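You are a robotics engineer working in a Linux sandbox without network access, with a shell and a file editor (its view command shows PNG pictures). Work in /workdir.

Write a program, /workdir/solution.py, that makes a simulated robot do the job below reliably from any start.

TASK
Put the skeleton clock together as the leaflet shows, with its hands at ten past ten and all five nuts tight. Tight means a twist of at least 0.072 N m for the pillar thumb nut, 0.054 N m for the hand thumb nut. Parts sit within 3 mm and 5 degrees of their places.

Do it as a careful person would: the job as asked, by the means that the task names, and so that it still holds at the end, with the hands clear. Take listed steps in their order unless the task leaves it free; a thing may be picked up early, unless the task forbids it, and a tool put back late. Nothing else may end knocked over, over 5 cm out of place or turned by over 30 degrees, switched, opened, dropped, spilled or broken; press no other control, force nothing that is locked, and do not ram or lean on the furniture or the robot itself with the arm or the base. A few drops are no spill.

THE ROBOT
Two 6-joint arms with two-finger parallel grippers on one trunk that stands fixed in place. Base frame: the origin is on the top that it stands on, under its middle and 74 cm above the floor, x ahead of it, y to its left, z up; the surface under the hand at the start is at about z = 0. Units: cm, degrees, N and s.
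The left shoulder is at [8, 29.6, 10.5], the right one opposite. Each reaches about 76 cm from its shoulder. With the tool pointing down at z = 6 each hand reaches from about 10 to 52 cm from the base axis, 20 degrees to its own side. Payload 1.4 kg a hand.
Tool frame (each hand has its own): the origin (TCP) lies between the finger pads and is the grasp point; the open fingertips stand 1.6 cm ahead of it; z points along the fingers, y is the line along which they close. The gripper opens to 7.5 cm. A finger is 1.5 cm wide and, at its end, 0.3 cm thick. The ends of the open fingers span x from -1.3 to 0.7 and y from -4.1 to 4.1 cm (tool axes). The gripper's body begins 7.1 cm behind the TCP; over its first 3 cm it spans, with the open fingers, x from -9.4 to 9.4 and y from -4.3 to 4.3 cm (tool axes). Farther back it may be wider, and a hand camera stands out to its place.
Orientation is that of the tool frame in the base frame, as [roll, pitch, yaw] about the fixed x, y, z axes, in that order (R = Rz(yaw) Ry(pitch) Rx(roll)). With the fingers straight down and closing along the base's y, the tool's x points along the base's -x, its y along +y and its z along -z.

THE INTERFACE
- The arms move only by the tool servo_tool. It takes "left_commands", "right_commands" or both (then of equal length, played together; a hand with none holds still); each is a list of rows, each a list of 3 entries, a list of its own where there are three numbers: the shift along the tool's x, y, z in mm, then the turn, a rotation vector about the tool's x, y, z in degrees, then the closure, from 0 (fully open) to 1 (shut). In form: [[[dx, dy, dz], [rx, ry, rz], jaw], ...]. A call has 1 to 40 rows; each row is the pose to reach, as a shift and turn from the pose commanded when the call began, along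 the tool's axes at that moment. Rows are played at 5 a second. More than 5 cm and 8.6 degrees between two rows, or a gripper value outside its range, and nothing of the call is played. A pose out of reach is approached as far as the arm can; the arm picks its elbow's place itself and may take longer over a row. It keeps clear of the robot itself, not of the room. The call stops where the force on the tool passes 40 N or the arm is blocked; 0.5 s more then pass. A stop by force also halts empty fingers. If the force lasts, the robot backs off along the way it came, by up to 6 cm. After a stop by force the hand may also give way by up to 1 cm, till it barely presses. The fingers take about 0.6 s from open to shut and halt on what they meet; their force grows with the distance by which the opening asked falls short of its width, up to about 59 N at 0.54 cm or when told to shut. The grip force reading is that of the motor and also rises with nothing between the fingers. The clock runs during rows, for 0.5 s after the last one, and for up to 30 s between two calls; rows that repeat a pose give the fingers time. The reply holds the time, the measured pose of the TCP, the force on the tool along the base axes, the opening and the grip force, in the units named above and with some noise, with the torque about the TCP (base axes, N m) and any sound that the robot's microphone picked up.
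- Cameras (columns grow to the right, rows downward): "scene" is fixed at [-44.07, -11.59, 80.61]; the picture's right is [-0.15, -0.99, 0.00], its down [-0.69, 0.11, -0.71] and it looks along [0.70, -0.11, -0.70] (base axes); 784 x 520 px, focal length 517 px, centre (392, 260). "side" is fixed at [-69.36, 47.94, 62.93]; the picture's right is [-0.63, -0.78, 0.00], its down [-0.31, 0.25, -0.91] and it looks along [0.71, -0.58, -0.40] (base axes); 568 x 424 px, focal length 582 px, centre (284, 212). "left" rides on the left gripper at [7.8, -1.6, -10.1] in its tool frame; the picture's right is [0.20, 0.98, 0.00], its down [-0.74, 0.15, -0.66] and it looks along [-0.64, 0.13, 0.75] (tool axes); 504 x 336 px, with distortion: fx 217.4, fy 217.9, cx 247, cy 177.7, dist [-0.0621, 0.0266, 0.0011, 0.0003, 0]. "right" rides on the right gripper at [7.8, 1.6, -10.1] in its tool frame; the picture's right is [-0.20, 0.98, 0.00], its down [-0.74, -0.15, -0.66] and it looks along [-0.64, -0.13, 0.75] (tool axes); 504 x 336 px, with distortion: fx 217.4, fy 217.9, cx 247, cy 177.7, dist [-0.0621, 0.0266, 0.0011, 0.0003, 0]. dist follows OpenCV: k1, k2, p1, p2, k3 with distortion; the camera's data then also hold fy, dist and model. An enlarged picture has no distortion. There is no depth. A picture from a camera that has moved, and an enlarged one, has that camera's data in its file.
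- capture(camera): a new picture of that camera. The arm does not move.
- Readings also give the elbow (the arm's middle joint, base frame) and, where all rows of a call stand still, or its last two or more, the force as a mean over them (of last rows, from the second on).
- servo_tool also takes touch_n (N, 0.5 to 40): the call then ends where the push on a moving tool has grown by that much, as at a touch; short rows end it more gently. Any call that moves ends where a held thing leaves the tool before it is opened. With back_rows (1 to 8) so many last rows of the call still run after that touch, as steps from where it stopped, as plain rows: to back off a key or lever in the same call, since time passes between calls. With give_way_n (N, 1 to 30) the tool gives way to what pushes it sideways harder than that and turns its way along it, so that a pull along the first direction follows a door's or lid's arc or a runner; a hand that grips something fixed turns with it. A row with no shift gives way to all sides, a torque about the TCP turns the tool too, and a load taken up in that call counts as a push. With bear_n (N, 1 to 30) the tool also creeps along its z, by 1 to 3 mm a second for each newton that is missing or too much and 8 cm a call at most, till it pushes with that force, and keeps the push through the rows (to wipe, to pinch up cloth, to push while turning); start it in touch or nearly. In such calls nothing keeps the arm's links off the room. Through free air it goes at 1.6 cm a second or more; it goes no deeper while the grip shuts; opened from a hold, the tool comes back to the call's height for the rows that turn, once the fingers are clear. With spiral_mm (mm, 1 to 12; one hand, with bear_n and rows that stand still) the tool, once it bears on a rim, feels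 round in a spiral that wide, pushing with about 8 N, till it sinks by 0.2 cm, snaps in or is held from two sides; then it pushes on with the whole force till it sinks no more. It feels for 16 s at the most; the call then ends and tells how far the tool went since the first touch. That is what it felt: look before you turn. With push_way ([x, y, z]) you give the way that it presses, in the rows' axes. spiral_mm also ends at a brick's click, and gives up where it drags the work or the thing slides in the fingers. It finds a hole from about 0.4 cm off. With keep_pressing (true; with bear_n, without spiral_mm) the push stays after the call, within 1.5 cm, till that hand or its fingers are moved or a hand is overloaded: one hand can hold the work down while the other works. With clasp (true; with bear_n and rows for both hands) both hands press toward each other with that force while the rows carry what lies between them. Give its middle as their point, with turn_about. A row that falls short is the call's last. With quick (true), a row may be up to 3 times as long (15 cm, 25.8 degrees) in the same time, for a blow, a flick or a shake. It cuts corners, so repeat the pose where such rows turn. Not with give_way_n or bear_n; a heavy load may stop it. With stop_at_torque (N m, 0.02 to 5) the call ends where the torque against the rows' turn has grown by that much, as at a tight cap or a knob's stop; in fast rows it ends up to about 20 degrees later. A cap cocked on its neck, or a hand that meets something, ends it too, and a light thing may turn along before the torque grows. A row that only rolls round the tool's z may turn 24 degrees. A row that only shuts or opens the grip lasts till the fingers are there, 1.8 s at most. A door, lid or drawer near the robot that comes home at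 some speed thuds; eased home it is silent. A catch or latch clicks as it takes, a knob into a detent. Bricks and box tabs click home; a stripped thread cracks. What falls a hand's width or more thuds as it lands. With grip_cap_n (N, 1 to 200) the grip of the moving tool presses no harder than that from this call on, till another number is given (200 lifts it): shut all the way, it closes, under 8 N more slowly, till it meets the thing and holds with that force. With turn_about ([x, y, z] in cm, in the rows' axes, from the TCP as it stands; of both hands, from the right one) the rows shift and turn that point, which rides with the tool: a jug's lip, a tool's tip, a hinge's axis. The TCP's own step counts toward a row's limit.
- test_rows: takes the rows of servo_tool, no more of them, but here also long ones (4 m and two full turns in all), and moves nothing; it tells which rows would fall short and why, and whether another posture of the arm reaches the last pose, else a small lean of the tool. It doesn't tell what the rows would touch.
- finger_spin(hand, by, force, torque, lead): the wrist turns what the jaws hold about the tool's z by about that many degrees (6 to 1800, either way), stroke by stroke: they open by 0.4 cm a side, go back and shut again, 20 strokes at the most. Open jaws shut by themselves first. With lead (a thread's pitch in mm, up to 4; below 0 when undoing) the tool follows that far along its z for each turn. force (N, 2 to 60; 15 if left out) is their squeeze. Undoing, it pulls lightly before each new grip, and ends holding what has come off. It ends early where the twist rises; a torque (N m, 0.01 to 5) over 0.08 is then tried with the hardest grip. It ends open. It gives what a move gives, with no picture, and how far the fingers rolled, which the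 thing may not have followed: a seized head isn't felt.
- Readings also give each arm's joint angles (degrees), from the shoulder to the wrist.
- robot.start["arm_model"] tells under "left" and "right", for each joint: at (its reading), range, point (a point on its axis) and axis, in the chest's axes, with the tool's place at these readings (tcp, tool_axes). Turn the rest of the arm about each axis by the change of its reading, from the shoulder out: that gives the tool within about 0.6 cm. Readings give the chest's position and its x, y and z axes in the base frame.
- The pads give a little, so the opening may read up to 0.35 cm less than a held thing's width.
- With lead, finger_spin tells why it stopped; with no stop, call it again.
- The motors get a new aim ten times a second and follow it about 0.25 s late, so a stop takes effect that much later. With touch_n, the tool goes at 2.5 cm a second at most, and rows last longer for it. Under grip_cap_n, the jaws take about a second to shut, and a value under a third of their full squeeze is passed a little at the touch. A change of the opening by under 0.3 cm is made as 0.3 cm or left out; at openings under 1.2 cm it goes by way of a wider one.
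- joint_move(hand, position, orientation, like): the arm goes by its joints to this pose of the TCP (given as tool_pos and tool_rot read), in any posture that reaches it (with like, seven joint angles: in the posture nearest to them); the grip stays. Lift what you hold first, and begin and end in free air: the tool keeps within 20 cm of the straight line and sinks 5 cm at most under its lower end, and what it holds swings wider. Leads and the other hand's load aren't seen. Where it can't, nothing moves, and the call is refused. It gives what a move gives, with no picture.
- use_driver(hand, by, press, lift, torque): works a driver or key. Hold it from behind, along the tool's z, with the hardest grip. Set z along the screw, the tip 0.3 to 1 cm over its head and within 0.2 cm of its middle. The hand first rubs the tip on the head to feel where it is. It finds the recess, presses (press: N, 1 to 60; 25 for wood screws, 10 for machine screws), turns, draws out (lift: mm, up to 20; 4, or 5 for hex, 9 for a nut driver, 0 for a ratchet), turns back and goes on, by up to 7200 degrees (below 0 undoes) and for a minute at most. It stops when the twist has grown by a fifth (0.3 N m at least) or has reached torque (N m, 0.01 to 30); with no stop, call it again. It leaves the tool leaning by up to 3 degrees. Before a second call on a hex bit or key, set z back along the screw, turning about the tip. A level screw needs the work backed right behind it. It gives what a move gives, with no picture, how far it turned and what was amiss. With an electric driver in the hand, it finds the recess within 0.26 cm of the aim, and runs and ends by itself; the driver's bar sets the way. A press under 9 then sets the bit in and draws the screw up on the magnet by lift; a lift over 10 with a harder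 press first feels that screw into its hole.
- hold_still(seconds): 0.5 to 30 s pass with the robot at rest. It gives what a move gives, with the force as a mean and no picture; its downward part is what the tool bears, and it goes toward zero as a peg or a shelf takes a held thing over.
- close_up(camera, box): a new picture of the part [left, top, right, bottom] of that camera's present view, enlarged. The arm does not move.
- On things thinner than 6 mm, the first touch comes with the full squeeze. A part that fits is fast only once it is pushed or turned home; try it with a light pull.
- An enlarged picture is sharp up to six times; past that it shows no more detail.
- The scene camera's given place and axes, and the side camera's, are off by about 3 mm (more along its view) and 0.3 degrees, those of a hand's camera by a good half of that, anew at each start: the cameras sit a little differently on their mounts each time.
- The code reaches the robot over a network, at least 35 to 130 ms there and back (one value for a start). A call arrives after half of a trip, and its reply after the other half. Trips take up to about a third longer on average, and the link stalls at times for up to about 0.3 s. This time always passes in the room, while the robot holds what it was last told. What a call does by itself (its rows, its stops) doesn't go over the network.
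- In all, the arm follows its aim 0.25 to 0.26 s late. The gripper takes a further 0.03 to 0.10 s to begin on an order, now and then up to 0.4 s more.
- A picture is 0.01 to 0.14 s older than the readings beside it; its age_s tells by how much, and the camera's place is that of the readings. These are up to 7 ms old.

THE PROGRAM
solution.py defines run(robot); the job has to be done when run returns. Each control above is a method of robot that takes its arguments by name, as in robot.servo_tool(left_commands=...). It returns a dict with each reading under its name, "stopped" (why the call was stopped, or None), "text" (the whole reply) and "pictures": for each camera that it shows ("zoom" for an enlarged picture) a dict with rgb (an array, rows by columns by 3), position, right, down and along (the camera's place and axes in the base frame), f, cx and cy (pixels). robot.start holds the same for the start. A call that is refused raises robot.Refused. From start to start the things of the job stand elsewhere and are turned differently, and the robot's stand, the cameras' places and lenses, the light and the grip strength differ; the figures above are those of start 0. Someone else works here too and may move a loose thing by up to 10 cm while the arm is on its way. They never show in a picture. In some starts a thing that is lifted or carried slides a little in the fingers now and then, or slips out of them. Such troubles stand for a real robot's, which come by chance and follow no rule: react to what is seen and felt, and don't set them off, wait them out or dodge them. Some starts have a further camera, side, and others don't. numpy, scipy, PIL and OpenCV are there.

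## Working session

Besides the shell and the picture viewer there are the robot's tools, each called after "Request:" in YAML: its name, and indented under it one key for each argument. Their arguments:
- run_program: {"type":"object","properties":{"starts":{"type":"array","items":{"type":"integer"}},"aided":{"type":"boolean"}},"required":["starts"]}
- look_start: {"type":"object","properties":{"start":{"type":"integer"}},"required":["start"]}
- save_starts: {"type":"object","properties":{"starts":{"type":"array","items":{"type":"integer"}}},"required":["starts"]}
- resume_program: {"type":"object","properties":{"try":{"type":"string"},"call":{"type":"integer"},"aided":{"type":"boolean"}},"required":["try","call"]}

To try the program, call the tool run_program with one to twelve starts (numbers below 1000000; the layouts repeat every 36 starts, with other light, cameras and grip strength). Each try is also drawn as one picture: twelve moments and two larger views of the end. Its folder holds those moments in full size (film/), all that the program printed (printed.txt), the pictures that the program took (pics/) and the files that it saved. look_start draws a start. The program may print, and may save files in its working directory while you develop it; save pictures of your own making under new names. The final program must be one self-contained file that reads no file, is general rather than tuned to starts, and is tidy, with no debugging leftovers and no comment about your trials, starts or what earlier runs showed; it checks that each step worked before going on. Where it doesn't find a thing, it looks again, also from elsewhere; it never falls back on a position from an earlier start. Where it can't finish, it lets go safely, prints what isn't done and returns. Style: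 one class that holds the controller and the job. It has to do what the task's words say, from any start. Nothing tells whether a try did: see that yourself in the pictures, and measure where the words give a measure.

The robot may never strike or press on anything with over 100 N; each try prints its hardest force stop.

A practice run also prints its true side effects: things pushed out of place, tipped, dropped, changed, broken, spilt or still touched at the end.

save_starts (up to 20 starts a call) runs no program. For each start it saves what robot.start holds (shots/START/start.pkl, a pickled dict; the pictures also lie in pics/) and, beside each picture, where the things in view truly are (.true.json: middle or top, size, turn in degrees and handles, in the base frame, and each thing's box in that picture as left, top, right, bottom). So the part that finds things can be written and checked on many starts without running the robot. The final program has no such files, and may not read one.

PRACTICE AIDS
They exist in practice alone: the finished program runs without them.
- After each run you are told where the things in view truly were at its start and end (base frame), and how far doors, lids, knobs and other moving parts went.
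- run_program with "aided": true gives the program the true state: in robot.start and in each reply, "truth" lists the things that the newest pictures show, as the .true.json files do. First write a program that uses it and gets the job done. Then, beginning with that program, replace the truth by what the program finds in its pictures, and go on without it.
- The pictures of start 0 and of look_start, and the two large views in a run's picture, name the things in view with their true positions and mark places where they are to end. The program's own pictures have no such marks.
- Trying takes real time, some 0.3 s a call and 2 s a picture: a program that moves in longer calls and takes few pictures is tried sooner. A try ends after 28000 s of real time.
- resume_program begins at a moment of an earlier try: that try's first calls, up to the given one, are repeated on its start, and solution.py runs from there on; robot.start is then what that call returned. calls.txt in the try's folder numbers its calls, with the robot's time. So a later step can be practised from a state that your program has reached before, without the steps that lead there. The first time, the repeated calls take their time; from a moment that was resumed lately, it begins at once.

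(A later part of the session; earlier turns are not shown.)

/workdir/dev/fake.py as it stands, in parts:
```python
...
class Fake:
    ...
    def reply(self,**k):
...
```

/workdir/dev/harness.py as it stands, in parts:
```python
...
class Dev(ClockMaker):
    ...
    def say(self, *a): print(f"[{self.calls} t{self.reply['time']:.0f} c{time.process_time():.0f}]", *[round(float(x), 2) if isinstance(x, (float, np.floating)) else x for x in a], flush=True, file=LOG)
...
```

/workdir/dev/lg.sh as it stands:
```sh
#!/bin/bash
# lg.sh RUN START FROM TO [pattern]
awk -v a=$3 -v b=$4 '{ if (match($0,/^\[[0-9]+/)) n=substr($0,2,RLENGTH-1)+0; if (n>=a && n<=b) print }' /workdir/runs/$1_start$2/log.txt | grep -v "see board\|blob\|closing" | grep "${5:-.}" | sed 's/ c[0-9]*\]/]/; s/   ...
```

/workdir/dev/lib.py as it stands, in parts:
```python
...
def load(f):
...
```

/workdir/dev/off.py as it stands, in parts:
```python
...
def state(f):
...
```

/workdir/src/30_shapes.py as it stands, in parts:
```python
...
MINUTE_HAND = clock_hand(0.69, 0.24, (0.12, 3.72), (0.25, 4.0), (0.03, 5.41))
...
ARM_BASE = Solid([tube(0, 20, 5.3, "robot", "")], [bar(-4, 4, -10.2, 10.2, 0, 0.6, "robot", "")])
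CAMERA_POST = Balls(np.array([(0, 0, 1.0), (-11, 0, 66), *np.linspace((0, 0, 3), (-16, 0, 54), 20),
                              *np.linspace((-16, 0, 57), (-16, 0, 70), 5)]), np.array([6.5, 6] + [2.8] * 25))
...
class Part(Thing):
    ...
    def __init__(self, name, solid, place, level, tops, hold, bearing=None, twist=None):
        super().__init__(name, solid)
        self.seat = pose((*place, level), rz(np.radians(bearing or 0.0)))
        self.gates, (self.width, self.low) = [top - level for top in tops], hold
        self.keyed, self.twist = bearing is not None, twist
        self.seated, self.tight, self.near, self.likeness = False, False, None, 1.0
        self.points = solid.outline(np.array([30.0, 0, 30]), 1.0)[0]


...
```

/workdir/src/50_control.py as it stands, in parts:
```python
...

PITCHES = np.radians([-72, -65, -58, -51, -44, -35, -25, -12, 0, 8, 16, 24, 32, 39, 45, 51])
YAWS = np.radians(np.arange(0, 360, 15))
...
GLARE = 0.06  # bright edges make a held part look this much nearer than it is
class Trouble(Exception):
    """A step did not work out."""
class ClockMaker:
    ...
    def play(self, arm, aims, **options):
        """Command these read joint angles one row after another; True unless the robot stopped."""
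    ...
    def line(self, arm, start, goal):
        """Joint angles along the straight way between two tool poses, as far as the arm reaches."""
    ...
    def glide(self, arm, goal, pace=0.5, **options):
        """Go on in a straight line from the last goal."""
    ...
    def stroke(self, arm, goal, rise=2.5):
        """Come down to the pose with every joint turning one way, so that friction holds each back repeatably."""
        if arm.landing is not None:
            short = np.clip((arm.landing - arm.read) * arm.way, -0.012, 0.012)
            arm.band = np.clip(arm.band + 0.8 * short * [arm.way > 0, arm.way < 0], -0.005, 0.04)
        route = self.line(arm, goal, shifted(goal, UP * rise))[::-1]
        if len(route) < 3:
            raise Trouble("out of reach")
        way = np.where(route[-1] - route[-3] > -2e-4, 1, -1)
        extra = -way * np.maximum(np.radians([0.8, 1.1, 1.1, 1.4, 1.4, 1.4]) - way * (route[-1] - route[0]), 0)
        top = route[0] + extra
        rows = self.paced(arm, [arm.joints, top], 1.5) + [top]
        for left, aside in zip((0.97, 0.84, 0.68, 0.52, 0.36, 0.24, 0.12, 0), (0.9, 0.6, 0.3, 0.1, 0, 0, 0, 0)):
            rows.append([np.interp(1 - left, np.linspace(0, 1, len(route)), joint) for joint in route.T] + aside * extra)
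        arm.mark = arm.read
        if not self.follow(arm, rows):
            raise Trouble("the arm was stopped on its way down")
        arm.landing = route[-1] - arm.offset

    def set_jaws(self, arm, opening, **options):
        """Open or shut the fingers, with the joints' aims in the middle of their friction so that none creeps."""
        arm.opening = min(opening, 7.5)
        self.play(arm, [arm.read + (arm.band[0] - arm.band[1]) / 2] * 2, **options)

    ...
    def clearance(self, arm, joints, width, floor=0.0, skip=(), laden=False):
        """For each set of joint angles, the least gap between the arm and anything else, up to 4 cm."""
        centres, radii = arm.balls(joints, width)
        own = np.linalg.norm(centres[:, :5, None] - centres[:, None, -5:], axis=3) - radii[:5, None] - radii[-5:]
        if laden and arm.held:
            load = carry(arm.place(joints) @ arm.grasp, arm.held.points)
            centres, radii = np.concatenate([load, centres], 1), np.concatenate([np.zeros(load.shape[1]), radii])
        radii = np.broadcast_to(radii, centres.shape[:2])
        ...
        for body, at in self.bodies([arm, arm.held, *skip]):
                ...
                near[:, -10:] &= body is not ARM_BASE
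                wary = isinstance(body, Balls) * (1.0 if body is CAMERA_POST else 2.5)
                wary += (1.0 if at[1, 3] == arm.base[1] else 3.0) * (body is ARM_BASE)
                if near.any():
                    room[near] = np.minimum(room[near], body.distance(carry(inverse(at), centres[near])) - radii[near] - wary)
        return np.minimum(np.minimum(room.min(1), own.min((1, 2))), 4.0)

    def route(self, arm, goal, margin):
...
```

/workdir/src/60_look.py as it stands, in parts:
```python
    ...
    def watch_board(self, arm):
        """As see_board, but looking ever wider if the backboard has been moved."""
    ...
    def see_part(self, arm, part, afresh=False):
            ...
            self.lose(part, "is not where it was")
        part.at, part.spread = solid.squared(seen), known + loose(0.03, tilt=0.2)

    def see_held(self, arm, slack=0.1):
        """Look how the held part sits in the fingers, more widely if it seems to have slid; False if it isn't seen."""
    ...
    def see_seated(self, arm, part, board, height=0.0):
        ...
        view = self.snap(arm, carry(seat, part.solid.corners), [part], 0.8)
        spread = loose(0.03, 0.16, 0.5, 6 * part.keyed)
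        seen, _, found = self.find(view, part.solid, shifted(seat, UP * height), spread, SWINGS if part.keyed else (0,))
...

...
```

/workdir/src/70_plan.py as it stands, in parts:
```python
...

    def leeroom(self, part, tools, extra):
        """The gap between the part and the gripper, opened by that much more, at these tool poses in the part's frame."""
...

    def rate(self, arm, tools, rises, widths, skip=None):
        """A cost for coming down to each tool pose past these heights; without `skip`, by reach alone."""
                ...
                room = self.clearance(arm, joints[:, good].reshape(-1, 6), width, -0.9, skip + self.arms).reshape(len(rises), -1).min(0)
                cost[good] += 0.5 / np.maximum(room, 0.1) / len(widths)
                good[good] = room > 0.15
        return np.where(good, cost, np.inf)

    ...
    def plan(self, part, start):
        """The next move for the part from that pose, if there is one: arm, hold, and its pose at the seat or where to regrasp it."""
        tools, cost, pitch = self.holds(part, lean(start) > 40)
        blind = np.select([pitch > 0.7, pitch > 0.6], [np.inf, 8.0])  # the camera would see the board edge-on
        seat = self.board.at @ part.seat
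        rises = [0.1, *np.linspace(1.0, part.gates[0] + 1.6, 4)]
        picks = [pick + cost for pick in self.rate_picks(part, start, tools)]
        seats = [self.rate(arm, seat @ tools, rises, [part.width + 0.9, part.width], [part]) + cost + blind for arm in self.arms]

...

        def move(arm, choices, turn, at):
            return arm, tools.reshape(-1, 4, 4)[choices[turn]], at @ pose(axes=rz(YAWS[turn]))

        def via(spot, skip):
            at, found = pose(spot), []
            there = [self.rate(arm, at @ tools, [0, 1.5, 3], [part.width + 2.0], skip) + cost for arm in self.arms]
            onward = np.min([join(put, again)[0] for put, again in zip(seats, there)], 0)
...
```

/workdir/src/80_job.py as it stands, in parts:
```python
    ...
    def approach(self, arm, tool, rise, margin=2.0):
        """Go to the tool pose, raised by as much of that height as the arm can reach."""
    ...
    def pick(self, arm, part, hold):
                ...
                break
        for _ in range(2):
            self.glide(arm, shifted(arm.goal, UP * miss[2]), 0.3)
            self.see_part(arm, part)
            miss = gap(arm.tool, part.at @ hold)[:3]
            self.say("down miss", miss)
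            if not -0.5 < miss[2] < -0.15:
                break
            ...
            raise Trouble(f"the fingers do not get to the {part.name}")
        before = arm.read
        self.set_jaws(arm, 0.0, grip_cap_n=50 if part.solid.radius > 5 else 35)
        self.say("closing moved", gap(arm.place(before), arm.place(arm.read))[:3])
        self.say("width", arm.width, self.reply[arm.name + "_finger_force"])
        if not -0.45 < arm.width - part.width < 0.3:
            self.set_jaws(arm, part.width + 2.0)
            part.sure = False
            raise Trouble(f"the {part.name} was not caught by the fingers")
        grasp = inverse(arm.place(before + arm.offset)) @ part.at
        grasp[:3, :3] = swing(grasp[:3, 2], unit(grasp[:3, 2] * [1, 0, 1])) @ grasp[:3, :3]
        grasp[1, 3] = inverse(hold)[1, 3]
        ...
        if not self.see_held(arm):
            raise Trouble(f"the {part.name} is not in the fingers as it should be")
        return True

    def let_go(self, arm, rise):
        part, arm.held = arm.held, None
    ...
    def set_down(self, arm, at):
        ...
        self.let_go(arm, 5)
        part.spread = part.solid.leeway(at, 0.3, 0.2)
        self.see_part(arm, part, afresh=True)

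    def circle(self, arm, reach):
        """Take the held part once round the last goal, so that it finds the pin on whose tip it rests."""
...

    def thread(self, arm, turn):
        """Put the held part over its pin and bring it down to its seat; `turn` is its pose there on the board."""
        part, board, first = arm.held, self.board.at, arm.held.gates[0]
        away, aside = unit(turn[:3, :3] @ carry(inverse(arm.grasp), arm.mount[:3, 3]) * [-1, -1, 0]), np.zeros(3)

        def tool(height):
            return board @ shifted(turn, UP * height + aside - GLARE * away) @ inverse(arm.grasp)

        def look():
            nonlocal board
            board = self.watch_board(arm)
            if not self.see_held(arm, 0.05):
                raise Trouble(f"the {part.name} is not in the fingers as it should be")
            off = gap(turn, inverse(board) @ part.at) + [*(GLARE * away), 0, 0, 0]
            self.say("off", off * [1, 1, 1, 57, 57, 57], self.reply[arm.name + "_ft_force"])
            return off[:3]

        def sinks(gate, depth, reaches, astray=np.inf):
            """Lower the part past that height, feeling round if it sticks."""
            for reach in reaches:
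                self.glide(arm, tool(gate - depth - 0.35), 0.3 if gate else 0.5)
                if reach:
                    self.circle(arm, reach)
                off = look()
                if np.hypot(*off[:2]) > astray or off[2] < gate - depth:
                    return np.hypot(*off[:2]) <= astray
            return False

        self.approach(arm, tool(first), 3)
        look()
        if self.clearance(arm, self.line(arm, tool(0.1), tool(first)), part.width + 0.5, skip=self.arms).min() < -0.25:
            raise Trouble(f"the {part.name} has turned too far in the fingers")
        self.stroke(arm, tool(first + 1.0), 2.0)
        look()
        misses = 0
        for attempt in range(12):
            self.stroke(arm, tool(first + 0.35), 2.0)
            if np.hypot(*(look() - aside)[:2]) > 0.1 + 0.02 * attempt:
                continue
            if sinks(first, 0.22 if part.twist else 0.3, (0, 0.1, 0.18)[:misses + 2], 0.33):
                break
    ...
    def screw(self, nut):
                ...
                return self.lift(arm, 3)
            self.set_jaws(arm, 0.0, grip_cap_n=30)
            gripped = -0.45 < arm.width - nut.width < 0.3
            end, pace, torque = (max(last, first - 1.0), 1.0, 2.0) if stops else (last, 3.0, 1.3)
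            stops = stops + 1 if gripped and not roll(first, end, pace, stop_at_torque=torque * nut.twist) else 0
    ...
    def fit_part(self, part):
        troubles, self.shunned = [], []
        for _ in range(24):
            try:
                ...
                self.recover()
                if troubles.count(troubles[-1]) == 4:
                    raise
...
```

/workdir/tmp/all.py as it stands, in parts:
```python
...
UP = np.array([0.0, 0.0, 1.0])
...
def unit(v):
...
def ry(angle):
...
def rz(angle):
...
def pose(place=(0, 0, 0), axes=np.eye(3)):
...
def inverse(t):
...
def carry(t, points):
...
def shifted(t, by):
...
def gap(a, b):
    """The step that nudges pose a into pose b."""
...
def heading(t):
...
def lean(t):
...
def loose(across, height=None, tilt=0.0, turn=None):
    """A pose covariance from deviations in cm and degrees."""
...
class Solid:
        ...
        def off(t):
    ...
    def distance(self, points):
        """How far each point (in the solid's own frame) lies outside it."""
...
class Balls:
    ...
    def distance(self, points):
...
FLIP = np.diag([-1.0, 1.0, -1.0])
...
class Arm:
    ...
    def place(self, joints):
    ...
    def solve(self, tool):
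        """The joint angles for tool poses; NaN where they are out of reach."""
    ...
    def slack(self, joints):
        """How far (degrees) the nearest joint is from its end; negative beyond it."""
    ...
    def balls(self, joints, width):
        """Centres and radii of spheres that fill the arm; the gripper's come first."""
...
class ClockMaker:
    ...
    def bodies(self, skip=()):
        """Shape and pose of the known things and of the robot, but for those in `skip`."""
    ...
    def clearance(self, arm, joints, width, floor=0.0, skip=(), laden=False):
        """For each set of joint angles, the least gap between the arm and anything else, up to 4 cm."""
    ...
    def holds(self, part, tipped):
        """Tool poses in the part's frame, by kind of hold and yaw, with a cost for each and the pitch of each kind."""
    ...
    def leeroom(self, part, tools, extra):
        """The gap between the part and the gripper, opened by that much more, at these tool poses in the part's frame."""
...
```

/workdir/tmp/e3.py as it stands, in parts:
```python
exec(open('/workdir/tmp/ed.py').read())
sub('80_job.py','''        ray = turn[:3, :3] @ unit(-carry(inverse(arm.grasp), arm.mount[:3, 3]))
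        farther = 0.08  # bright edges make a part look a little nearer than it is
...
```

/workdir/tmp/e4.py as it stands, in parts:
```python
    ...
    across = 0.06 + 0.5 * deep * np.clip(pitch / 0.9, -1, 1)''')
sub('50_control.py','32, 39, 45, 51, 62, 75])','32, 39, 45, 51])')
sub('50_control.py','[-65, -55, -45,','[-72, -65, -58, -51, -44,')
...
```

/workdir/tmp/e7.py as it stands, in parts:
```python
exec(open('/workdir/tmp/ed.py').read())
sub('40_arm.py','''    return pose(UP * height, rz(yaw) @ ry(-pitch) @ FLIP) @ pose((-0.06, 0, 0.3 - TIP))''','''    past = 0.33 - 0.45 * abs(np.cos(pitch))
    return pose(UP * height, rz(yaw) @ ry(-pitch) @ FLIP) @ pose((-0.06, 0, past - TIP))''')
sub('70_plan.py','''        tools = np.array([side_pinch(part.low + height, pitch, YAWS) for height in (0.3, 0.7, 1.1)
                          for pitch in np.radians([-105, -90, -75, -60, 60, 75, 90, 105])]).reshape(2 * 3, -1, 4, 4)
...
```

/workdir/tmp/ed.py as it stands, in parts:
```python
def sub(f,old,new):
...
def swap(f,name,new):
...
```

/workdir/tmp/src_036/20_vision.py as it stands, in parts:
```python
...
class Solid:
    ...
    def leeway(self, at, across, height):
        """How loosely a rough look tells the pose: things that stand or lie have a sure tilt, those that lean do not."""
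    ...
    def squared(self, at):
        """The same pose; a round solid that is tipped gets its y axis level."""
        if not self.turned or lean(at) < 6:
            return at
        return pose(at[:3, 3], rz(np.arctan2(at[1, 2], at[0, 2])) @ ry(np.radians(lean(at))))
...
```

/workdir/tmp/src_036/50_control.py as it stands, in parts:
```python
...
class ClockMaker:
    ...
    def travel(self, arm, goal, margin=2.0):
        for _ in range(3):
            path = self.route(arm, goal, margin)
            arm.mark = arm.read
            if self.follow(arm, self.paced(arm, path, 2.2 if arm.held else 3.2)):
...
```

```bash
cd /workdir && export W=190; dev/lg.sh 038 0 525 572; ls runs/038_start0/o | tail -32 | grep jpg | tr '\n' ' '; python3 dev/view.py tmp/a.png 4 400 $(ls runs/038_start0/o/05[3-6][0-9].jpg | tail -12)
```

```text
[526 t712] see held [0.63 1. ] [ 0.01 0.01 -0.01 0.08 -0.1 0.21]
[526 t712] off [-0.08 0.08 0.37 0.67 -0.41 0.65] [1.4, -0.9, 1.3]
[529 t714] see held [0.66 1. ] [ 0.01 0. -0.01 0.3 0.14 0.23]
[529 t714] off [-0.01 0.06 -0.1 0.22 0.17 0.02] [-0.4, 0.5, 4.9]
[533 t717] see seated [0.77 0.8 ] [-0.01 -0.02 -0.03 0.23 -0.12 -0.3 ]
[533 t717] RESULT hour hand [ 0.01 -0.02 -0.03 0.25 0.06 -0.3 ]
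[533 t717] KEEP 533
[533 t717] plan minute hand right False [ 36. -48. 0.] 51.0 [ 0.47 67.61 -52.7 -65.38 -1.23 -0.92] [ -24.19 -4.07 57.2 -101.86 -16.07 -12.96]
[535 t722] see minute hand [0.84 0.79] [-0.05 -0.22 0.37 0.09 -0.98 -1.01]
[537 t726] see minute hand [0.62 0.69] [ 0.05 0.46 0.18 0.26 -0.57 0.64]
[537 t726] pick miss [0.3 0.71 1.35]
[539 t730] see minute hand [0.67 0.67] [-0.01 0.01 -0.26 0.01 0.44 -0.45]
[539 t730] pick miss [-0.01 -0.01 -0.06]
[541 t732] see minute hand [0.59 0.65] [-0.03 -0.02 0.02 0.1 -0.4 -0.26]
[541 t732] down miss [-0.02 -0.03 -0.01]
[542 t733] width 1.05 0.1
[543 t736] TROUBLE the minute hand slipped out of the fingers
[547 t744] look right 825.55 1494.27 [ -8.76 26.73 -33.46 -32.6 11.84 -48.53]
[548 t744] see leaflet 0.5540995411975292 [-0.06 0.14 -0. -0.05 -0.01 0.38]
[553 t744] found [('minute hand', 0.74, [74.0, -30.0]), ('minute hand', 0.73, [74.0, -30.0])]
[553 t744] plan minute hand right False [ 36. -48. 0.] 51.0 [ 0.49 67.3 -52.77 -64.92 -1.65 -1.54] [ -24.19 -4.07 57.2 -101.86 -16.07 -12.96]
[555 t748] see minute hand [0.83 0.78] [ 0.01 0.21 0.08 -0.07 -0.97 0.48]
[557 t752] see minute hand [0.66 0.68] [ 0.11 0.08 0.2 0.32 -0.29 0.03]
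[557 t752] pick miss [0.15 0.12 0.7 ]
[559 t756] see minute hand [0.67 0.68] [ 0.01 -0. -0.01 -0.05 0.05 -0.44]
[559 t756] pick miss [ 0.02 -0.09 -0.01]
[561 t758] see minute hand [0.58 0.65] [ 0. -0.01 -0.05 0. -0.01 -0.49]
[561 t758] down miss [-0.11 -0.11 -0.56]
[561 t758] TROUBLE the fingers do not get to the minute hand
[564 t763] TROUBLE the minute hand cannot be reached
[569 t771] see minute hand [0.82 0.76] [-0.09 -0.33 -0.21 -0.1 0.25 0.64]
[571 t774] see minute hand [0.84 0.8 ] [ 0.09 0.2 0.09 -0.14 -0.06 0.5 ]
[571 t774] TROUBLE the minute hand cannot be reached
0533.jpg 0535.jpg 0537.jpg 0539.jpg 0541.jpg 0548.jpg 0555.jpg 0557.jpg 0559.jpg 0561.jpg 0569.jpg 0571.jpg 0576.jpg 0578.jpg 0583.jpg 0585.jpg 
```

View /workdir/tmp/a.png

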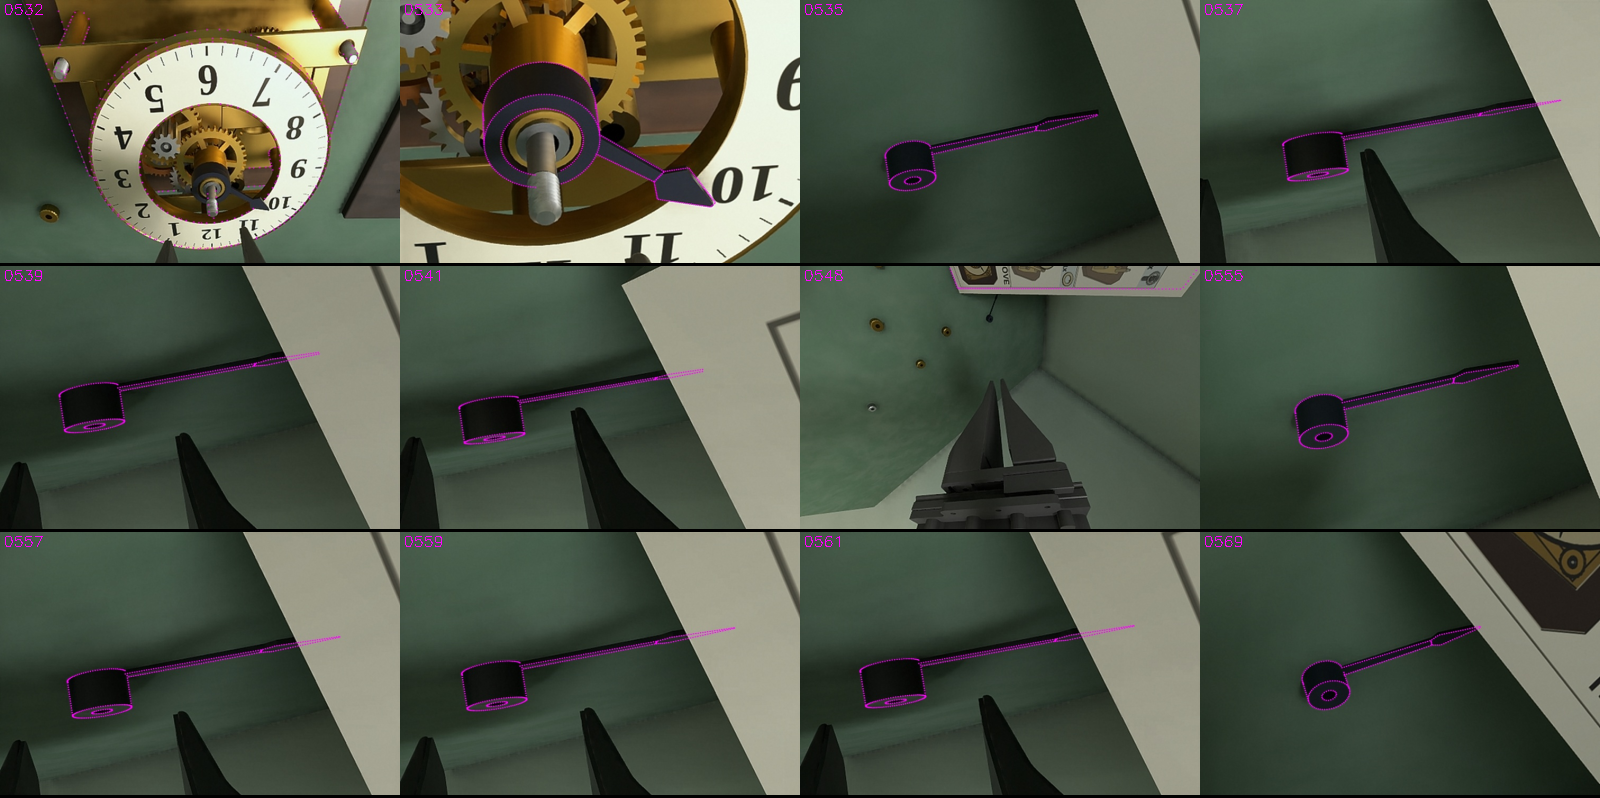

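```bash
cd /workdir && cat > tmp/d1.py <<'EOF'
exec(open('/workdir/dev/off.py').read())
import glob
def last(run,s,call):
    fs=sorted(glob.glob(f'runs/{run}_start{s}/state_*.pkl'),key=lambda f:int(f.split('_')[-1][:-4]))
    return state([f for f in fs if int(f.split('_')[-1][:-4])<=call][-1])
def why(c,p):
    tools,cost,pitch=c.holds(p,lean(p.at)>40); at=p.at
    print(p.name,at[:3,3],'lean',lean(at),'dir',at[:3,2],'sunk',c.sunk(carry(at,p.solid.corners)))
    room=np.min([c.leeroom(p,shifted(tools,r*at[2,:3]),e) for r,e in((.45,2),(.45,1.2),(1.2,2),(2.2,2))],0)
    sunk=c.sunk(carry(at,p.solid.corners)); at=shifted(at,UP*np.clip(sunk,-.4*(sunk>-1),.8))
    for a in c.arms:
        T=at@tools; J=a.solve(np.stack([shifted(T,UP*r) for r in(0,1.5,3)])); sl=a.slack(J).min(0)
        out=[]
        for i,j in np.argwhere((sl>-3)&np.isfinite(cost)):
            cs,r=a.balls(J[0,i,j],p.width+2); tab=(cs[:,2]-1.25*r).min()
            rm=c.clearance(a,J[:,i,j],p.width+2,-.9,[p]+c.arms).min()
            near=min(((b.distance(carry(inverse(t),cs[:-10]))-r[:-10]).min(),k) for k,(b,t) in enumerate(c.bodies([p]+c.arms)))
            out.append((min(sl[i,j]-1,(tab+.1)*3,rm-.15,(room[i,j]-.1)*5),np.degrees(pitch[i,0]),j*15,sl[i,j],tab,rm,room[i,j],*near,*np.degrees(J[0,i,j])))
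        print(a.name); [print('  ',np.array(o).round(1)) for o in sorted(out,reverse=True)[:5]]
if __name__=='__main__':
  for s,call,name in((24,272,'barrel'),(0,585,'minute hand')):
    c=last('038',s,call); p=[p for p in c.parts if p.name==name][0]
    d=pickle.load(open(f'runs/038_start{s}/o/{call:04d}.pkl','rb')); p.at=d['at']; why(c,p)
EOF
python3 tmp/d1.py; python3 dev/view.py tmp/a.png 3 500 runs/038_start24/o/{0246,0249,0272}.jpg
```

```text
barrel [14.82 30.09  0.63] lean 12.362176265542205 dir [-0.21 -0.05  0.98] sunk -0.0411678109445246
left
   [ -0.2 -44.  180.    1.7   2.4  -0.1   0.6   0.9  20.    7.4  10.2  37.5 -16.1  -3.1   5.2]
   [ -0.2 -44.  195.    2.4   2.3  -0.1   0.6   0.9  20.   17.2   9.1  39.1 -16.9  -8.3   7.7]
   [ -0.3 -44.  165.    1.3   2.3  -0.2   0.6   0.8  20.   -2.3  11.1  36.9 -15.7   2.2   2.7]
   [ -0.4 -44.  210.    3.4   2.2  -0.2   0.6   0.8  20.   27.2   7.6  41.7 -18.  -13.4  10.1]
   [ -0.6 -44.  150.    1.4   2.2  -0.4   0.6   0.3   0.  -12.   11.6  37.3 -15.7   7.3   0.1]
right
   [  -3.6  -44.   120.    -2.6    1.8   -2.     0.5   -0.5    0.    68.4   56.1  -33.   -49.7   30.3 -118.1]
   [  -4.   -35.   120.    -2.7    2.1   -3.9    0.5   -0.9   20.    70.5   58.5  -42.8  -38.6   21.4 -118.2]
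   [ -4.5  51.  300.   19.3   2.2  -4.4   0.5  -1.4  20.   73.7  57.7 -45.  -46.5  33.6  54.3]
   [ -5.3  51.  285.   45.5   2.1  -5.1   0.5  -2.1  20.   75.6  47.5 -23.2 -68.6  24.3  38.4]
   [ -5.6  51.  270.   57.7   1.8  -5.5   0.5  -2.5  20.   78.2  42.9 -12.  -82.2  12.5  25. ]
minute hand [ 73.58 -29.71   0.1 ] lean 0.9075536223427735 dir [-0.02 -0.    1.  ] sunk -0.08677214125857649
left
right
   [ -0.4  51.    0.   18.1  -0.2   0.5   0.6   0.5   1.    0.6  65.8 -49.1 -68.   -1.4  -1.1]
   [ -0.4  51.   15.   10.7  -0.2   1.2   0.6   1.3   1.   -2.3  68.1 -53.9 -64.4  12.4  10.3]
   [ -1.3  51.  345.    4.2  -0.2  -1.1   0.6  -1.1   1.    3.4  69.4 -56.7 -62.4 -15.1 -12.6]
```

```bash
cd /workdir && export W=130; dev/lg.sh 038 7 552 625 "plan\|miss\|off\|RESULT\|TROU\|width" | tail -22;  dev/lg.sh 038 35 515 523; dev/lg.sh 038 35 380 392 "plan\|miss\|off\|TROU"; dev/lg.sh 038 16 700 708 "plan\|miss\|TROU"; for s in 3 5 7 26 19 10 33; do dev/lg.sh 038 $s 0 2000 "RESULT minute hand\|RESULT hand nut"; done
```

```text
[561 t776] down miss [-0.22 0.27 -1.27]
[561 t776] TROUBLE the fingers do not get to the minute hand
[565 t782] plan minute hand left True [21.4 22.51 11.02] 32.0 [-50.79 49.78 -30.21 -42.13 23.95 43.93] [ -6.74 -35.57 38.84 -17.86
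[569 t790] pick miss [ 0.15 0.11 -0.21]
[571 t794] pick miss [-0.04 -0.03 -0.1 ]
[573 t796] down miss [-0.06 -0.01 -0.19]
[575 t797] down miss [-0.01 -0.1 0.13]
[576 t799] width 1.27 33.6
[581 t807] off [ 0.06 0.15 4.36 -0.75 1.01 -0.36] [1.1, -0.1, 1.4]
[584 t810] off [-0.09 -0.16 2.61 -0.83 0.13 0.17] [1.0, -0.8, 0.9]
[587 t814] off [ 0.08 -0.06 1.99 -0.72 -0.19 0.43] [1.2, -0.1, 0.8]
[590 t817] off [ 0.06 -0.04 1.56 -1.16 -0.03 0.05] [-0.5, 1.7, 6.1]
[594 t822] off [-0.14 -0.03 1.11 -0.06 0.42 -0.31] [1.9, -1.2, 2.0]
[597 t825] off [-0.1 -0.07 -0.05 -0.85 -0.25 0.03] [0.0, -0.5, 1.7]
[601 t828] RESULT minute hand [-0.01 0.02 -0.09 -0.09 0.03 -0.63]
[601 t828] plan hand nut right False [27. 6. 0.] 32.0 [ 25.68 49.65 -27.8 -52.79 -4.16 -8.05] [ 60.36 19.65 19.75 -71.18 1.54 0.57
[606 t843] pick miss [-0.09 -0.04 -0.8 ]
[608 t846] pick miss [ 0.07 -0.01 0.32]
[610 t848] down miss [-0.01 -0.06 -0.29]
[612 t850] down miss [-0.11 -0.12 -0.01]
[613 t851] width 1.2 21.8
[623 t868] plan hand nut left True [21.44 22.5 11.82] 16.0 [-47.79 8.13 29.6 -53.38 -0.15 4.47] [-24.61 -28.64 32.19 -18.24 3.55 1
[515 t693] see cannon pinion [0.56 0.55] [ 0. -0.01 -0.02 -0.04 0.07 0.18]
[515 t693] down miss [ 0.06 0.02 -0.04]
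[516 t694] width 0.74 14.9
[518 t697] see held [0.62 1. ] [ 0.06 -0.04 0.02 0.08 0.37 -0.02]
[520 t703] see held [0.52 2. ] [ 0.03 -0.01 0.83 -12.28 -2.49 0.22]
[522 t707] see held [0.43 2. ] [ 0.04 0.08 0.46 -5.62 -1.39 -0.03]
[523 t710] set down [-0.28 0.27 1.2 ]
[381 t503] pick miss [0. 0.08 0.1 ]
[383 t507] pick miss [-0.06 0.09 0.11]
[385 t508] down miss [-0.06 0.07 -0.05]
[391 t518] off [-0.51 -0.42 5.52 0.23 -0.7 0.33] [0.5, 1.1, 3.0]
[391 t518] TROUBLE out of reach
[703 t838] pick miss [-0.63 0.5 -1.46]
[705 t842] pick miss [ 0.08 -0.03 0.16]
[707 t844] down miss [-0.26 -0. -0.51]
[707 t844] TROUBLE the fingers do not get to the cannon pinion
[822 t1157] RESULT minute hand [-0.02 0.02 0.06 -0.72 0.23 3.73]
[852 t1193] RESULT minute hand [-0.01 0.01 -0.44 -0.15 0.84 -0.41]
[885 t1239] RESULT hand nut [ 0.02 -0.02 0.53 0.1 0.07 -0. ]
[842 t1128] RESULT minute hand [ 0.11 -0.05 0.04 -0.4 1.24 -2.02]
[885 t1185] RESULT hand nut [ 0.12 0.06 0.47 -0.09 0.72 0. ]
[601 t828] RESULT minute hand [-0.01 0.02 -0.09 -0.09 0.03 -0.63]
[651 t906] RESULT hand nut [-0.01 0. 0.53 -0.13 0.03 -0. ]
[728 t983] RESULT minute hand [ 0.02 0.07 0. -0.41 0.99 -1.17]
[755 t1017] RESULT hand nut [-0.04 0.1 0.56 -0.15 -0.26 0. ]
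[1045 t1352] RESULT minute hand [ 0.02 -0.02 0.04 -0.79 0.58 -0.5 ]
[1078 t1394] RESULT hand nut [ 0.08 -0.01 0.54 0.35 -0.04 -0. ]
[629 t830] RESULT minute hand [ 0.07 0.04 0.11 0.26 0.81 -4.48]
[659 t862] RESULT minute hand [-0.01 -0.02 0.17 0.39 1.39 -1.72]
[690 t903] RESULT hand nut [-0.04 0.01 0.65 -0.52 -0.37 0. ]
[601 t844] RESULT minute hand [-0.01 -0.07 -0.77 -0.13 0.34 -1.31]
[631 t887] RESULT hand nut [ 0.02 -0.08 0.51 0.46 -0.23 -0. ]
```

```bash
cd /workdir && cp -r src tmp/src_038 && cat > tmp/e1.py <<'EOF'
exec(open('/workdir/tmp/ed.py').read())
sub('50_control.py','PITCHES = np.radians([-72, -65, -58, -51, -44, -35, -25, -12, 0, 8, 16, 24, 32, 39, 45, 51])','PITCHES = np.radians([-58, -51, -44, -35, -25, -12, 0, 8, 16, 24, 32, 39, 44, 48, 51, 58, 65])')
sub('50_control.py','''                wary = isinstance(body, Balls) * (1.0 if body is CAMERA_POST else 2.5)
                wary += (1.0 if at[1, 3] == arm.base[1] else 3.0) * (body is ARM_BASE)
''','''                wary = 0.4 if body is CAMERA_POST or body is ARM_BASE else 2.5 * isinstance(body, Balls)
''')
sub('50_control.py','''        return np.minimum(np.minimum(room.min(1), own.min((1, 2))), 4.0)
''','''        return np.min([room.min(1), own.min((1, 2)), np.minimum(self.keep_out(arm, joints, width) + 1.8, 4.0)], 0)

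    def keep_out(self, arm, joints, width):
        """How far the hand, placed as the arm's readings have it, stays out of the room that the robot keeps round its fixed parts."""
        centres, radii = arm.balls(joints - arm.offset, width)
        big = np.flatnonzero((radii[:-10] > 0.5) | (radii[:-10] < 0.16))
        points = carry(inverse(arm.stand), centres[:, big]).reshape(-1, 3)
        room = np.min([CAMERA_POST.distance(points) - 1.5, *(ARM_BASE.distance(points - a.base * [1, 1, 0]) - 2 for a in self.arms)], 0)
        return (room.reshape(len(joints), -1) - radii[big]).min(1)
''')
sub('50_control.py','''        if len(route) < 3:
            raise Trouble("out of reach")
''','''        if len(route) < 3:
            return self.glide(arm, goal)
''')
sub('50_control.py','''        self.play(arm, [arm.read + (arm.band[0] - arm.band[1]) / 2] * 2, **options)''','''        self.play(arm, [arm.read + (arm.band[0] - arm.band[1]) / 2] * (2 if opening else 4), **options)

    def grip(self, arm, part, force):
        """Shut the fingers; True if they press on something as wide as the part."""
        self.set_jaws(arm, 0.0, grip_cap_n=force)
        if self.reply[arm.name + "_finger_force"] < force / 2:
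            self.set_jaws(arm, 0.0)
        self.say("width", arm.width, self.reply[arm.name + "_finger_force"])
        return -0.45 < arm.width - part.width < 0.3''')
sub('30_shapes.py','self.seated, self.tight, self.near, self.likeness = False, False, None, 1.0','self.seated, self.tight, self.near, self.likeness, self.fumbles = False, False, None, 1.0, 0')
sub('60_look.py','spread = loose(0.03, 0.16, 0.5, 6 * part.keyed)','spread = loose(0.03, 0.16, 3.0 if part.solid is MINUTE_HAND else 0.5, 6 * part.keyed)')
sub('60_look.py','''        part.at, part.spread = solid.squared(seen), known + loose(0.03, tilt=0.2)''','''        part.at, part.spread = solid.squared(seen), known + loose(0.03, tilt=0.2)''')
sub('20_vision.py','''        """The same pose; a round solid that is tipped gets its y axis level."""
        if not self.turned or lean(at) < 6:
''','''        """The same pose, upright if it nearly is; a round solid that is tipped gets its y axis level."""
        if lean(at) < 2.5:
            return pose(at[:3, 3], rz(heading(at)))
        if not self.turned or lean(at) < 6:
''')
sub('70_plan.py','''                cost[good] += 0.5 / np.maximum(room, 0.1) / len(widths)
''','''                tight = np.maximum(1 - self.keep_out(arm, joints[:, good].reshape(-1, 6), width), 0).reshape(len(rises), -1).max(0)
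                cost[good] += (0.5 / np.maximum(room, 0.1) + 2.5 * tight ** 2) / len(widths)
''')
sub('70_plan.py','''        blind = np.select([pitch > 0.7, pitch > 0.6], [np.inf, 8.0])  # the camera would see the board edge-on
''','''        steep = np.select([np.abs(pitch - 0.04) > 0.67, np.abs(pitch - 0.15) > 0.45], [np.inf, 8.0])
        tilts = self.tilts(part, pitch * (lean(start) > 40))
''')
sub('70_plan.py','+ cost + blind for arm','+ cost + steep for arm')
sub('70_plan.py','''        def move(arm, choices, turn, at):
            return arm, tools.reshape(-1, 4, 4)[choices[turn]], at @ pose(axes=rz(YAWS[turn]))
''','''        def move(arm, choices, turn, at):
            hold, tilt = (poses.reshape(-1, 4, 4)[choices[turn]] for poses in (tools, tilts))
            return arm, hold, at @ pose(axes=rz(YAWS[turn])) @ tilt
''')
sub('70_plan.py','there = [self.rate(arm, at @ tools,','there = [self.rate(arm, at @ tilts @ tools,')
sub('70_plan.py','''    def leeroom(self''','''    def tilts(self, part, pitch):
        """How a part in a steep hold leans as it is stood on the table: no more than lets it right itself."""
        foot = np.linalg.norm(part.solid.corners[part.solid.corners[:, 2] < 0.1, :2], axis=1).max()
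        most = 0.78 * np.arctan2(min(foot, 0.9), part.low + 0.7)
        tilt = np.clip(pitch - np.clip(pitch, -0.62, 0.77), -most, most)
        return pose(np.multiply.outer(foot * np.abs(np.sin(tilt)), UP), rz(YAWS) @ ry(tilt) @ rz(-YAWS))

    def leeroom(self''')
sub('80_job.py','''        for _ in range(2):
            self.glide(arm, shifted(arm.goal, UP * miss[2]), 0.3)
''','''        for _ in range(3):
            self.glide(arm, shifted(arm.goal, UP * (miss[2] - min(0.15 * part.fumbles, 0.4))), 0.3)
''')
sub('80_job.py','if not -0.5 < miss[2] < -0.15:','if not -0.7 < miss[2] < -0.15:')
sub('80_job.py','''        before = arm.read
        self.set_jaws(arm, 0.0, grip_cap_n=50 if part.solid.radius > 5 else 35)
        self.say("closing moved", gap(arm.place(before), arm.place(arm.read))[:3])
        self.say("width", arm.width, self.reply[arm.name + "_finger_force"])
        if not -0.45 < arm.width - part.width < 0.3:
''','''        grasp, part.fumbles = inverse(arm.tool) @ part.at, part.fumbles + 1
        if not self.grip(arm, part, 50 if part.solid.radius > 5 else 35):
''')
sub('80_job.py','''        grasp = inverse(arm.place(before + arm.offset)) @ part.at
''','')
sub('80_job.py','''            raise Trouble(f"the {part.name} is not in the fingers as it should be")
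        return True
''','''            raise Trouble(f"the {part.name} is not in the fingers as it should be")
        part.fumbles = 0
        return True
''')
sub('80_job.py','''            self.set_jaws(arm, 0.0, grip_cap_n=30)
            gripped = -0.45 < arm.width - nut.width < 0.3
''','''            gripped = self.grip(arm, nut, 30)
''')
sub('80_job.py','''        part.spread = part.solid.leeway(at, 0.3, 0.2)
''','''        if lean(at) < 40:
            part.at = pose(part.at[:3, 3] - UP * at[2, 3], rz(heading(part.at)))
        part.spread = part.solid.leeway(part.at, 0.3, 0.2)
''')
swap('80_job.py','thread','''    def thread(self, arm, turn):
        """Put the held part over its pin and bring it down to its seat; `turn` is its pose there on the board."""
        part, board, first = arm.held, self.board.at, arm.held.gates[0]
        away, aside = unit(turn[:3, :3] @ carry(inverse(arm.grasp), arm.mount[:3, 3]) * [-1, -1, 0]), np.zeros(3)

        def tool(height, by=0):
            return board @ shifted(turn, UP * height + by + aside - GLARE * away) @ inverse(arm.grasp)

        def look():
            """How high the part is over its seat, and how far beside its aim."""
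            nonlocal board
            board = self.watch_board(arm)
            if not self.see_held(arm, 0.05):
                raise Trouble(f"the {part.name} is not in the fingers as it should be")
            off = gap(turn, inverse(board) @ part.at) + [*(GLARE * away), 0, 0, 0]
            self.say("off", off * [1, 1, 1, 57, 57, 57], self.reply[arm.name + "_ft_force"])
            return off[2], (off[:3] - aside) * [1, 1, 0]

        def catches(reaches):
            """Lower the part onto the tip of its pin, feeling round if it sticks there."""
            depth, grasp = 0.22 if part.twist else 0.3, arm.grasp
            for reach in reaches:
                self.glide(arm, tool(first - depth - 0.35), 0.3)
                if reach:
                    self.circle(arm, reach)
                height, off = look()
                astray = np.linalg.norm(off + aside) > 0.33 or np.linalg.norm(gap(grasp, arm.grasp)[3:]) > 0.1
                if astray or height < first - depth:
                    return not astray
            return False

        def sinks(gate, below):
            """Lower the part along its pin till it is below that height, steering against any offset; its last height."""
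            push = np.zeros(3)
            for reach in (0, 0.1, 0.18, 0.26, 0.18):
                self.glide(arm, tool(below - 0.35, push), 0.3 if gate else 0.5)
                if reach:
                    self.circle(arm, reach)
                height, off = look()
                if height < below:
                    break
                if np.linalg.norm(off) > 0.1:
                    push = np.clip(push - off, -0.5, 0.5)
                    self.glide(arm, tool(height + 0.4, push), 0.3)
            return height

        shifts = np.array([np.zeros(3), *(rz(yaw) @ (reach, 0, 0) for reach in (0.6, 1.2) for yaw in YAWS[::3])])
        joints = arm.solve(np.array([tool(first + 1.2, shift) for shift in shifts]))
        room = np.where(arm.slack(joints) > 1, self.clearance(arm, np.nan_to_num(joints), part.width, skip=self.arms, laden=True), -9)
        wide = shifts[np.argmax(np.minimum(room, 1.1) - 0.2 * np.linalg.norm(shifts, axis=1))]
        self.approach(arm, tool(first, wide), 3)
        look()
        if self.clearance(arm, self.line(arm, tool(0.1), tool(first)), part.width + 0.5, skip=self.arms).min() < -0.25:
            raise Trouble(f"the {part.name} has turned too far in the fingers")
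        self.stroke(arm, tool(first + 1.0, wide), 2.0)
        look()
        misses = 0
        for attempt in range(12):
            self.stroke(arm, tool(first + 0.35), 2.0)
            if np.linalg.norm(look()[1]) > 0.1 + 0.02 * attempt:
                continue
            if catches((0, 0.1, 0.18)[:misses + 2]):
                break
            self.glide(arm, shifted(arm.goal, UP * 1.5))
            aside, misses = (-0.18, 0.15, 0.0, -0.33)[misses % 4] * away, misses + 1
            self.say("missed the pin", misses)
        else:
            raise Trouble(f"the {part.name} does not go onto its pin")
        for gate in part.gates[1:]:
            self.glide(arm, tool(gate + 0.3), 0.5)
            look()
            if sinks(gate, gate - 0.3) > gate - 0.3:
                raise Trouble(f"the {part.name} does not go onto its pin")
        if not part.twist and sinks(0, 0.17) > 0.6:
            raise Trouble(f"the {part.name} does not go down to its seat")
''')
sub('80_job.py','for _ in range(24):','for _ in range(30):')
sub('80_job.py','troubles.count(troubles[-1]) == 4','troubles.count(troubles[-1]) == 6')
EOF
python3 tmp/e1.py; cat tmp/l2.py; cat >> tmp/d1.py <<'EOF'
    m=c.plan(p,p.solid.squared(p.at)); print('PLAN',m and (m[0].name,m[2][:3,3],lean(m[1]@pose(axes=FLIP)),np.degrees(m[0].solve(p.at@m[1])),c.keep_out(m[0],m[0].solve(p.at@m[1])[None],3)))
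EOF
python3 tmp/d1.py
```

```text
exec(open('/workdir/dev/fake.py').read())
os.makedirs('/workdir/tmp/w',exist_ok=True); os.chdir('/workdir/tmp/w')
for s,k in [((6,11),(5,4),(4,6)),((35,11),(19,4),(4,16))][int(sys.argv[1])]:
    st=pickle.load(open(f'/workdir/shots/{s}/start.pkl','rb')); st['truth']=allth[s]; c=Dev(Fake(st)); c.say=lambda *a:None; c.cheat(); c.place_walls()
    for a in c.arms: a.read=np.radians([np.sign(a.base[1])*60,-22,5,-15,0,0])
    for p in c.parts[:k]: p.at=c.board.at@p.seat; p.seated=True
    p=c.parts[k]; spot=p.at[:3,3]*[1,1,0] if p.at is not None else np.array([40,-20,0.])
    tilts=sorted({round(lean(x)) for x in p.solid.stances(False)}); print(s,p.name,spot,tilts)
    tilt={11:97,4:73}.get(k,90)
    for az in (0,45,180,315):
        axes=rz(np.radians(az))@ry(np.radians(tilt)); co=p.solid.corners@axes.T
        p.at=pose(spot-axes@p.solid.middle*[1,1,0]-UP*co[:,2].min(),axes); out=[]; t0=time.time()
        for n in range(5):
            m=c.plan(p,p.at); how='plan'
            if not m: m=c.turn_round(p); how='round'
            if not m: out.append('FAIL'); break
            a,h,at=m; final=np.linalg.norm(at[:3,3]-(c.board.at@p.seat)[:3,3])<.1
            out.append(f'{how} {a.name[0]} hold {lean(h@pose(axes=FLIP)):.0f} world {lean(p.at@h@pose(axes=FLIP)):.0f}->{lean(at@h@pose(axes=FLIP)):.0f} '+('seat' if final else str(at[:2,3].round())))
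            p.at=at
            if final: break
        print('  ',az,round(time.time()-t0),' | '.join(out),flush=True)
barrel [14.82 30.09  0.63] lean 12.362176265542205 dir [-0.21 -0.05  0.98] sunk -0.0411678109445246
left
   [  0.4 -44.  180.    1.7   2.4   0.5   0.6   0.9  20.    7.4  10.2  37.5 -16.1  -3.1   5.2]
   [  0.4 -44.  195.    2.4   2.3   0.5   0.6   0.9  20.   17.2   9.1  39.1 -16.9  -8.3   7.7]
   [  0.3 -44.  165.    1.3   2.3   0.4   0.6   0.8  20.   -2.3  11.1  36.9 -15.7   2.2   2.7]
   [  0.2 -44.  210.    3.4   2.2   0.4   0.6   0.8  20.   27.2   7.6  41.7 -18.  -13.4  10.1]
   [ -0.  -44.  225.    4.6   2.1   0.1   0.5   0.5  20.   37.3   6.   45.1 -19.5 -18.4  12.5]
right
   [ -0.5  58.  300.   33.4   1.7  -0.3   0.5  -0.3   0.   71.7  53.8 -34.2 -57.4  40.4  53.1]
   [ -1.3  58.  285.   56.1   0.8  -1.1   0.5  -0.7  20.   73.9  44.6 -13.6 -80.9  29.8  36.9]
   [ -1.9  51.  300.   19.3   2.2  -1.8   0.5  -1.4  20.   73.7  57.7 -45.  -46.5  33.6  54.3]
   [ -2.2  58.  270.   66.7  -0.   -2.1   0.5  -1.7  20.   77.   40.4  -2.6 -95.5  16.4  24.1]
   [ -2.3  65.  300.   39.1  -0.2  -2.1   0.5  -2.1   0.   69.9  51.7 -26.1 -68.   47.1  50.9]
PLAN ('left', array([12., 45.,  0.]), np.float64(44.0), array([  7.4 ,  10.15,  37.47, -15.98,  -3.09,   5.22]), array([0.57]))
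minute hand [ 73.58 -29.71   0.1 ] lean 0.9075536223427735 dir [-0.02 -0.    1.  ] sunk -0.08677214125857649
left
right
   [ -0.4  51.    0.   18.1  -0.2   0.5   0.6   0.5   1.    0.6  65.8 -49.1 -68.   -1.4  -1.1]
   [ -0.4  51.   15.   10.7  -0.2   1.2   0.6   1.3   1.   -2.3  68.1 -53.9 -64.4  12.4  10.3]
   [ -1.3  51.  345.    4.2  -0.2  -1.1   0.6  -1.1   1.    3.4  69.4 -56.7 -62.4 -15.1 -12.6]
   [ -5.8  58.  330.   16.9  -2.   -2.6   0.6  -2.5   1.    7.   68.4 -50.9 -69.4 -31.6 -22.6]
   [ -5.9  58.  345.   35.8  -2.1  -1.3   0.6  -1.3   1.    4.   60.9 -35.  -82.5 -17.  -11. ]
PLAN ('right', array([ 36., -48.,   0.]), np.float64(50.99999999999999), array([  0.6 ,  65.78, -49.25, -67.79,  -1.38,  -1.13]), array([42.63]))
```

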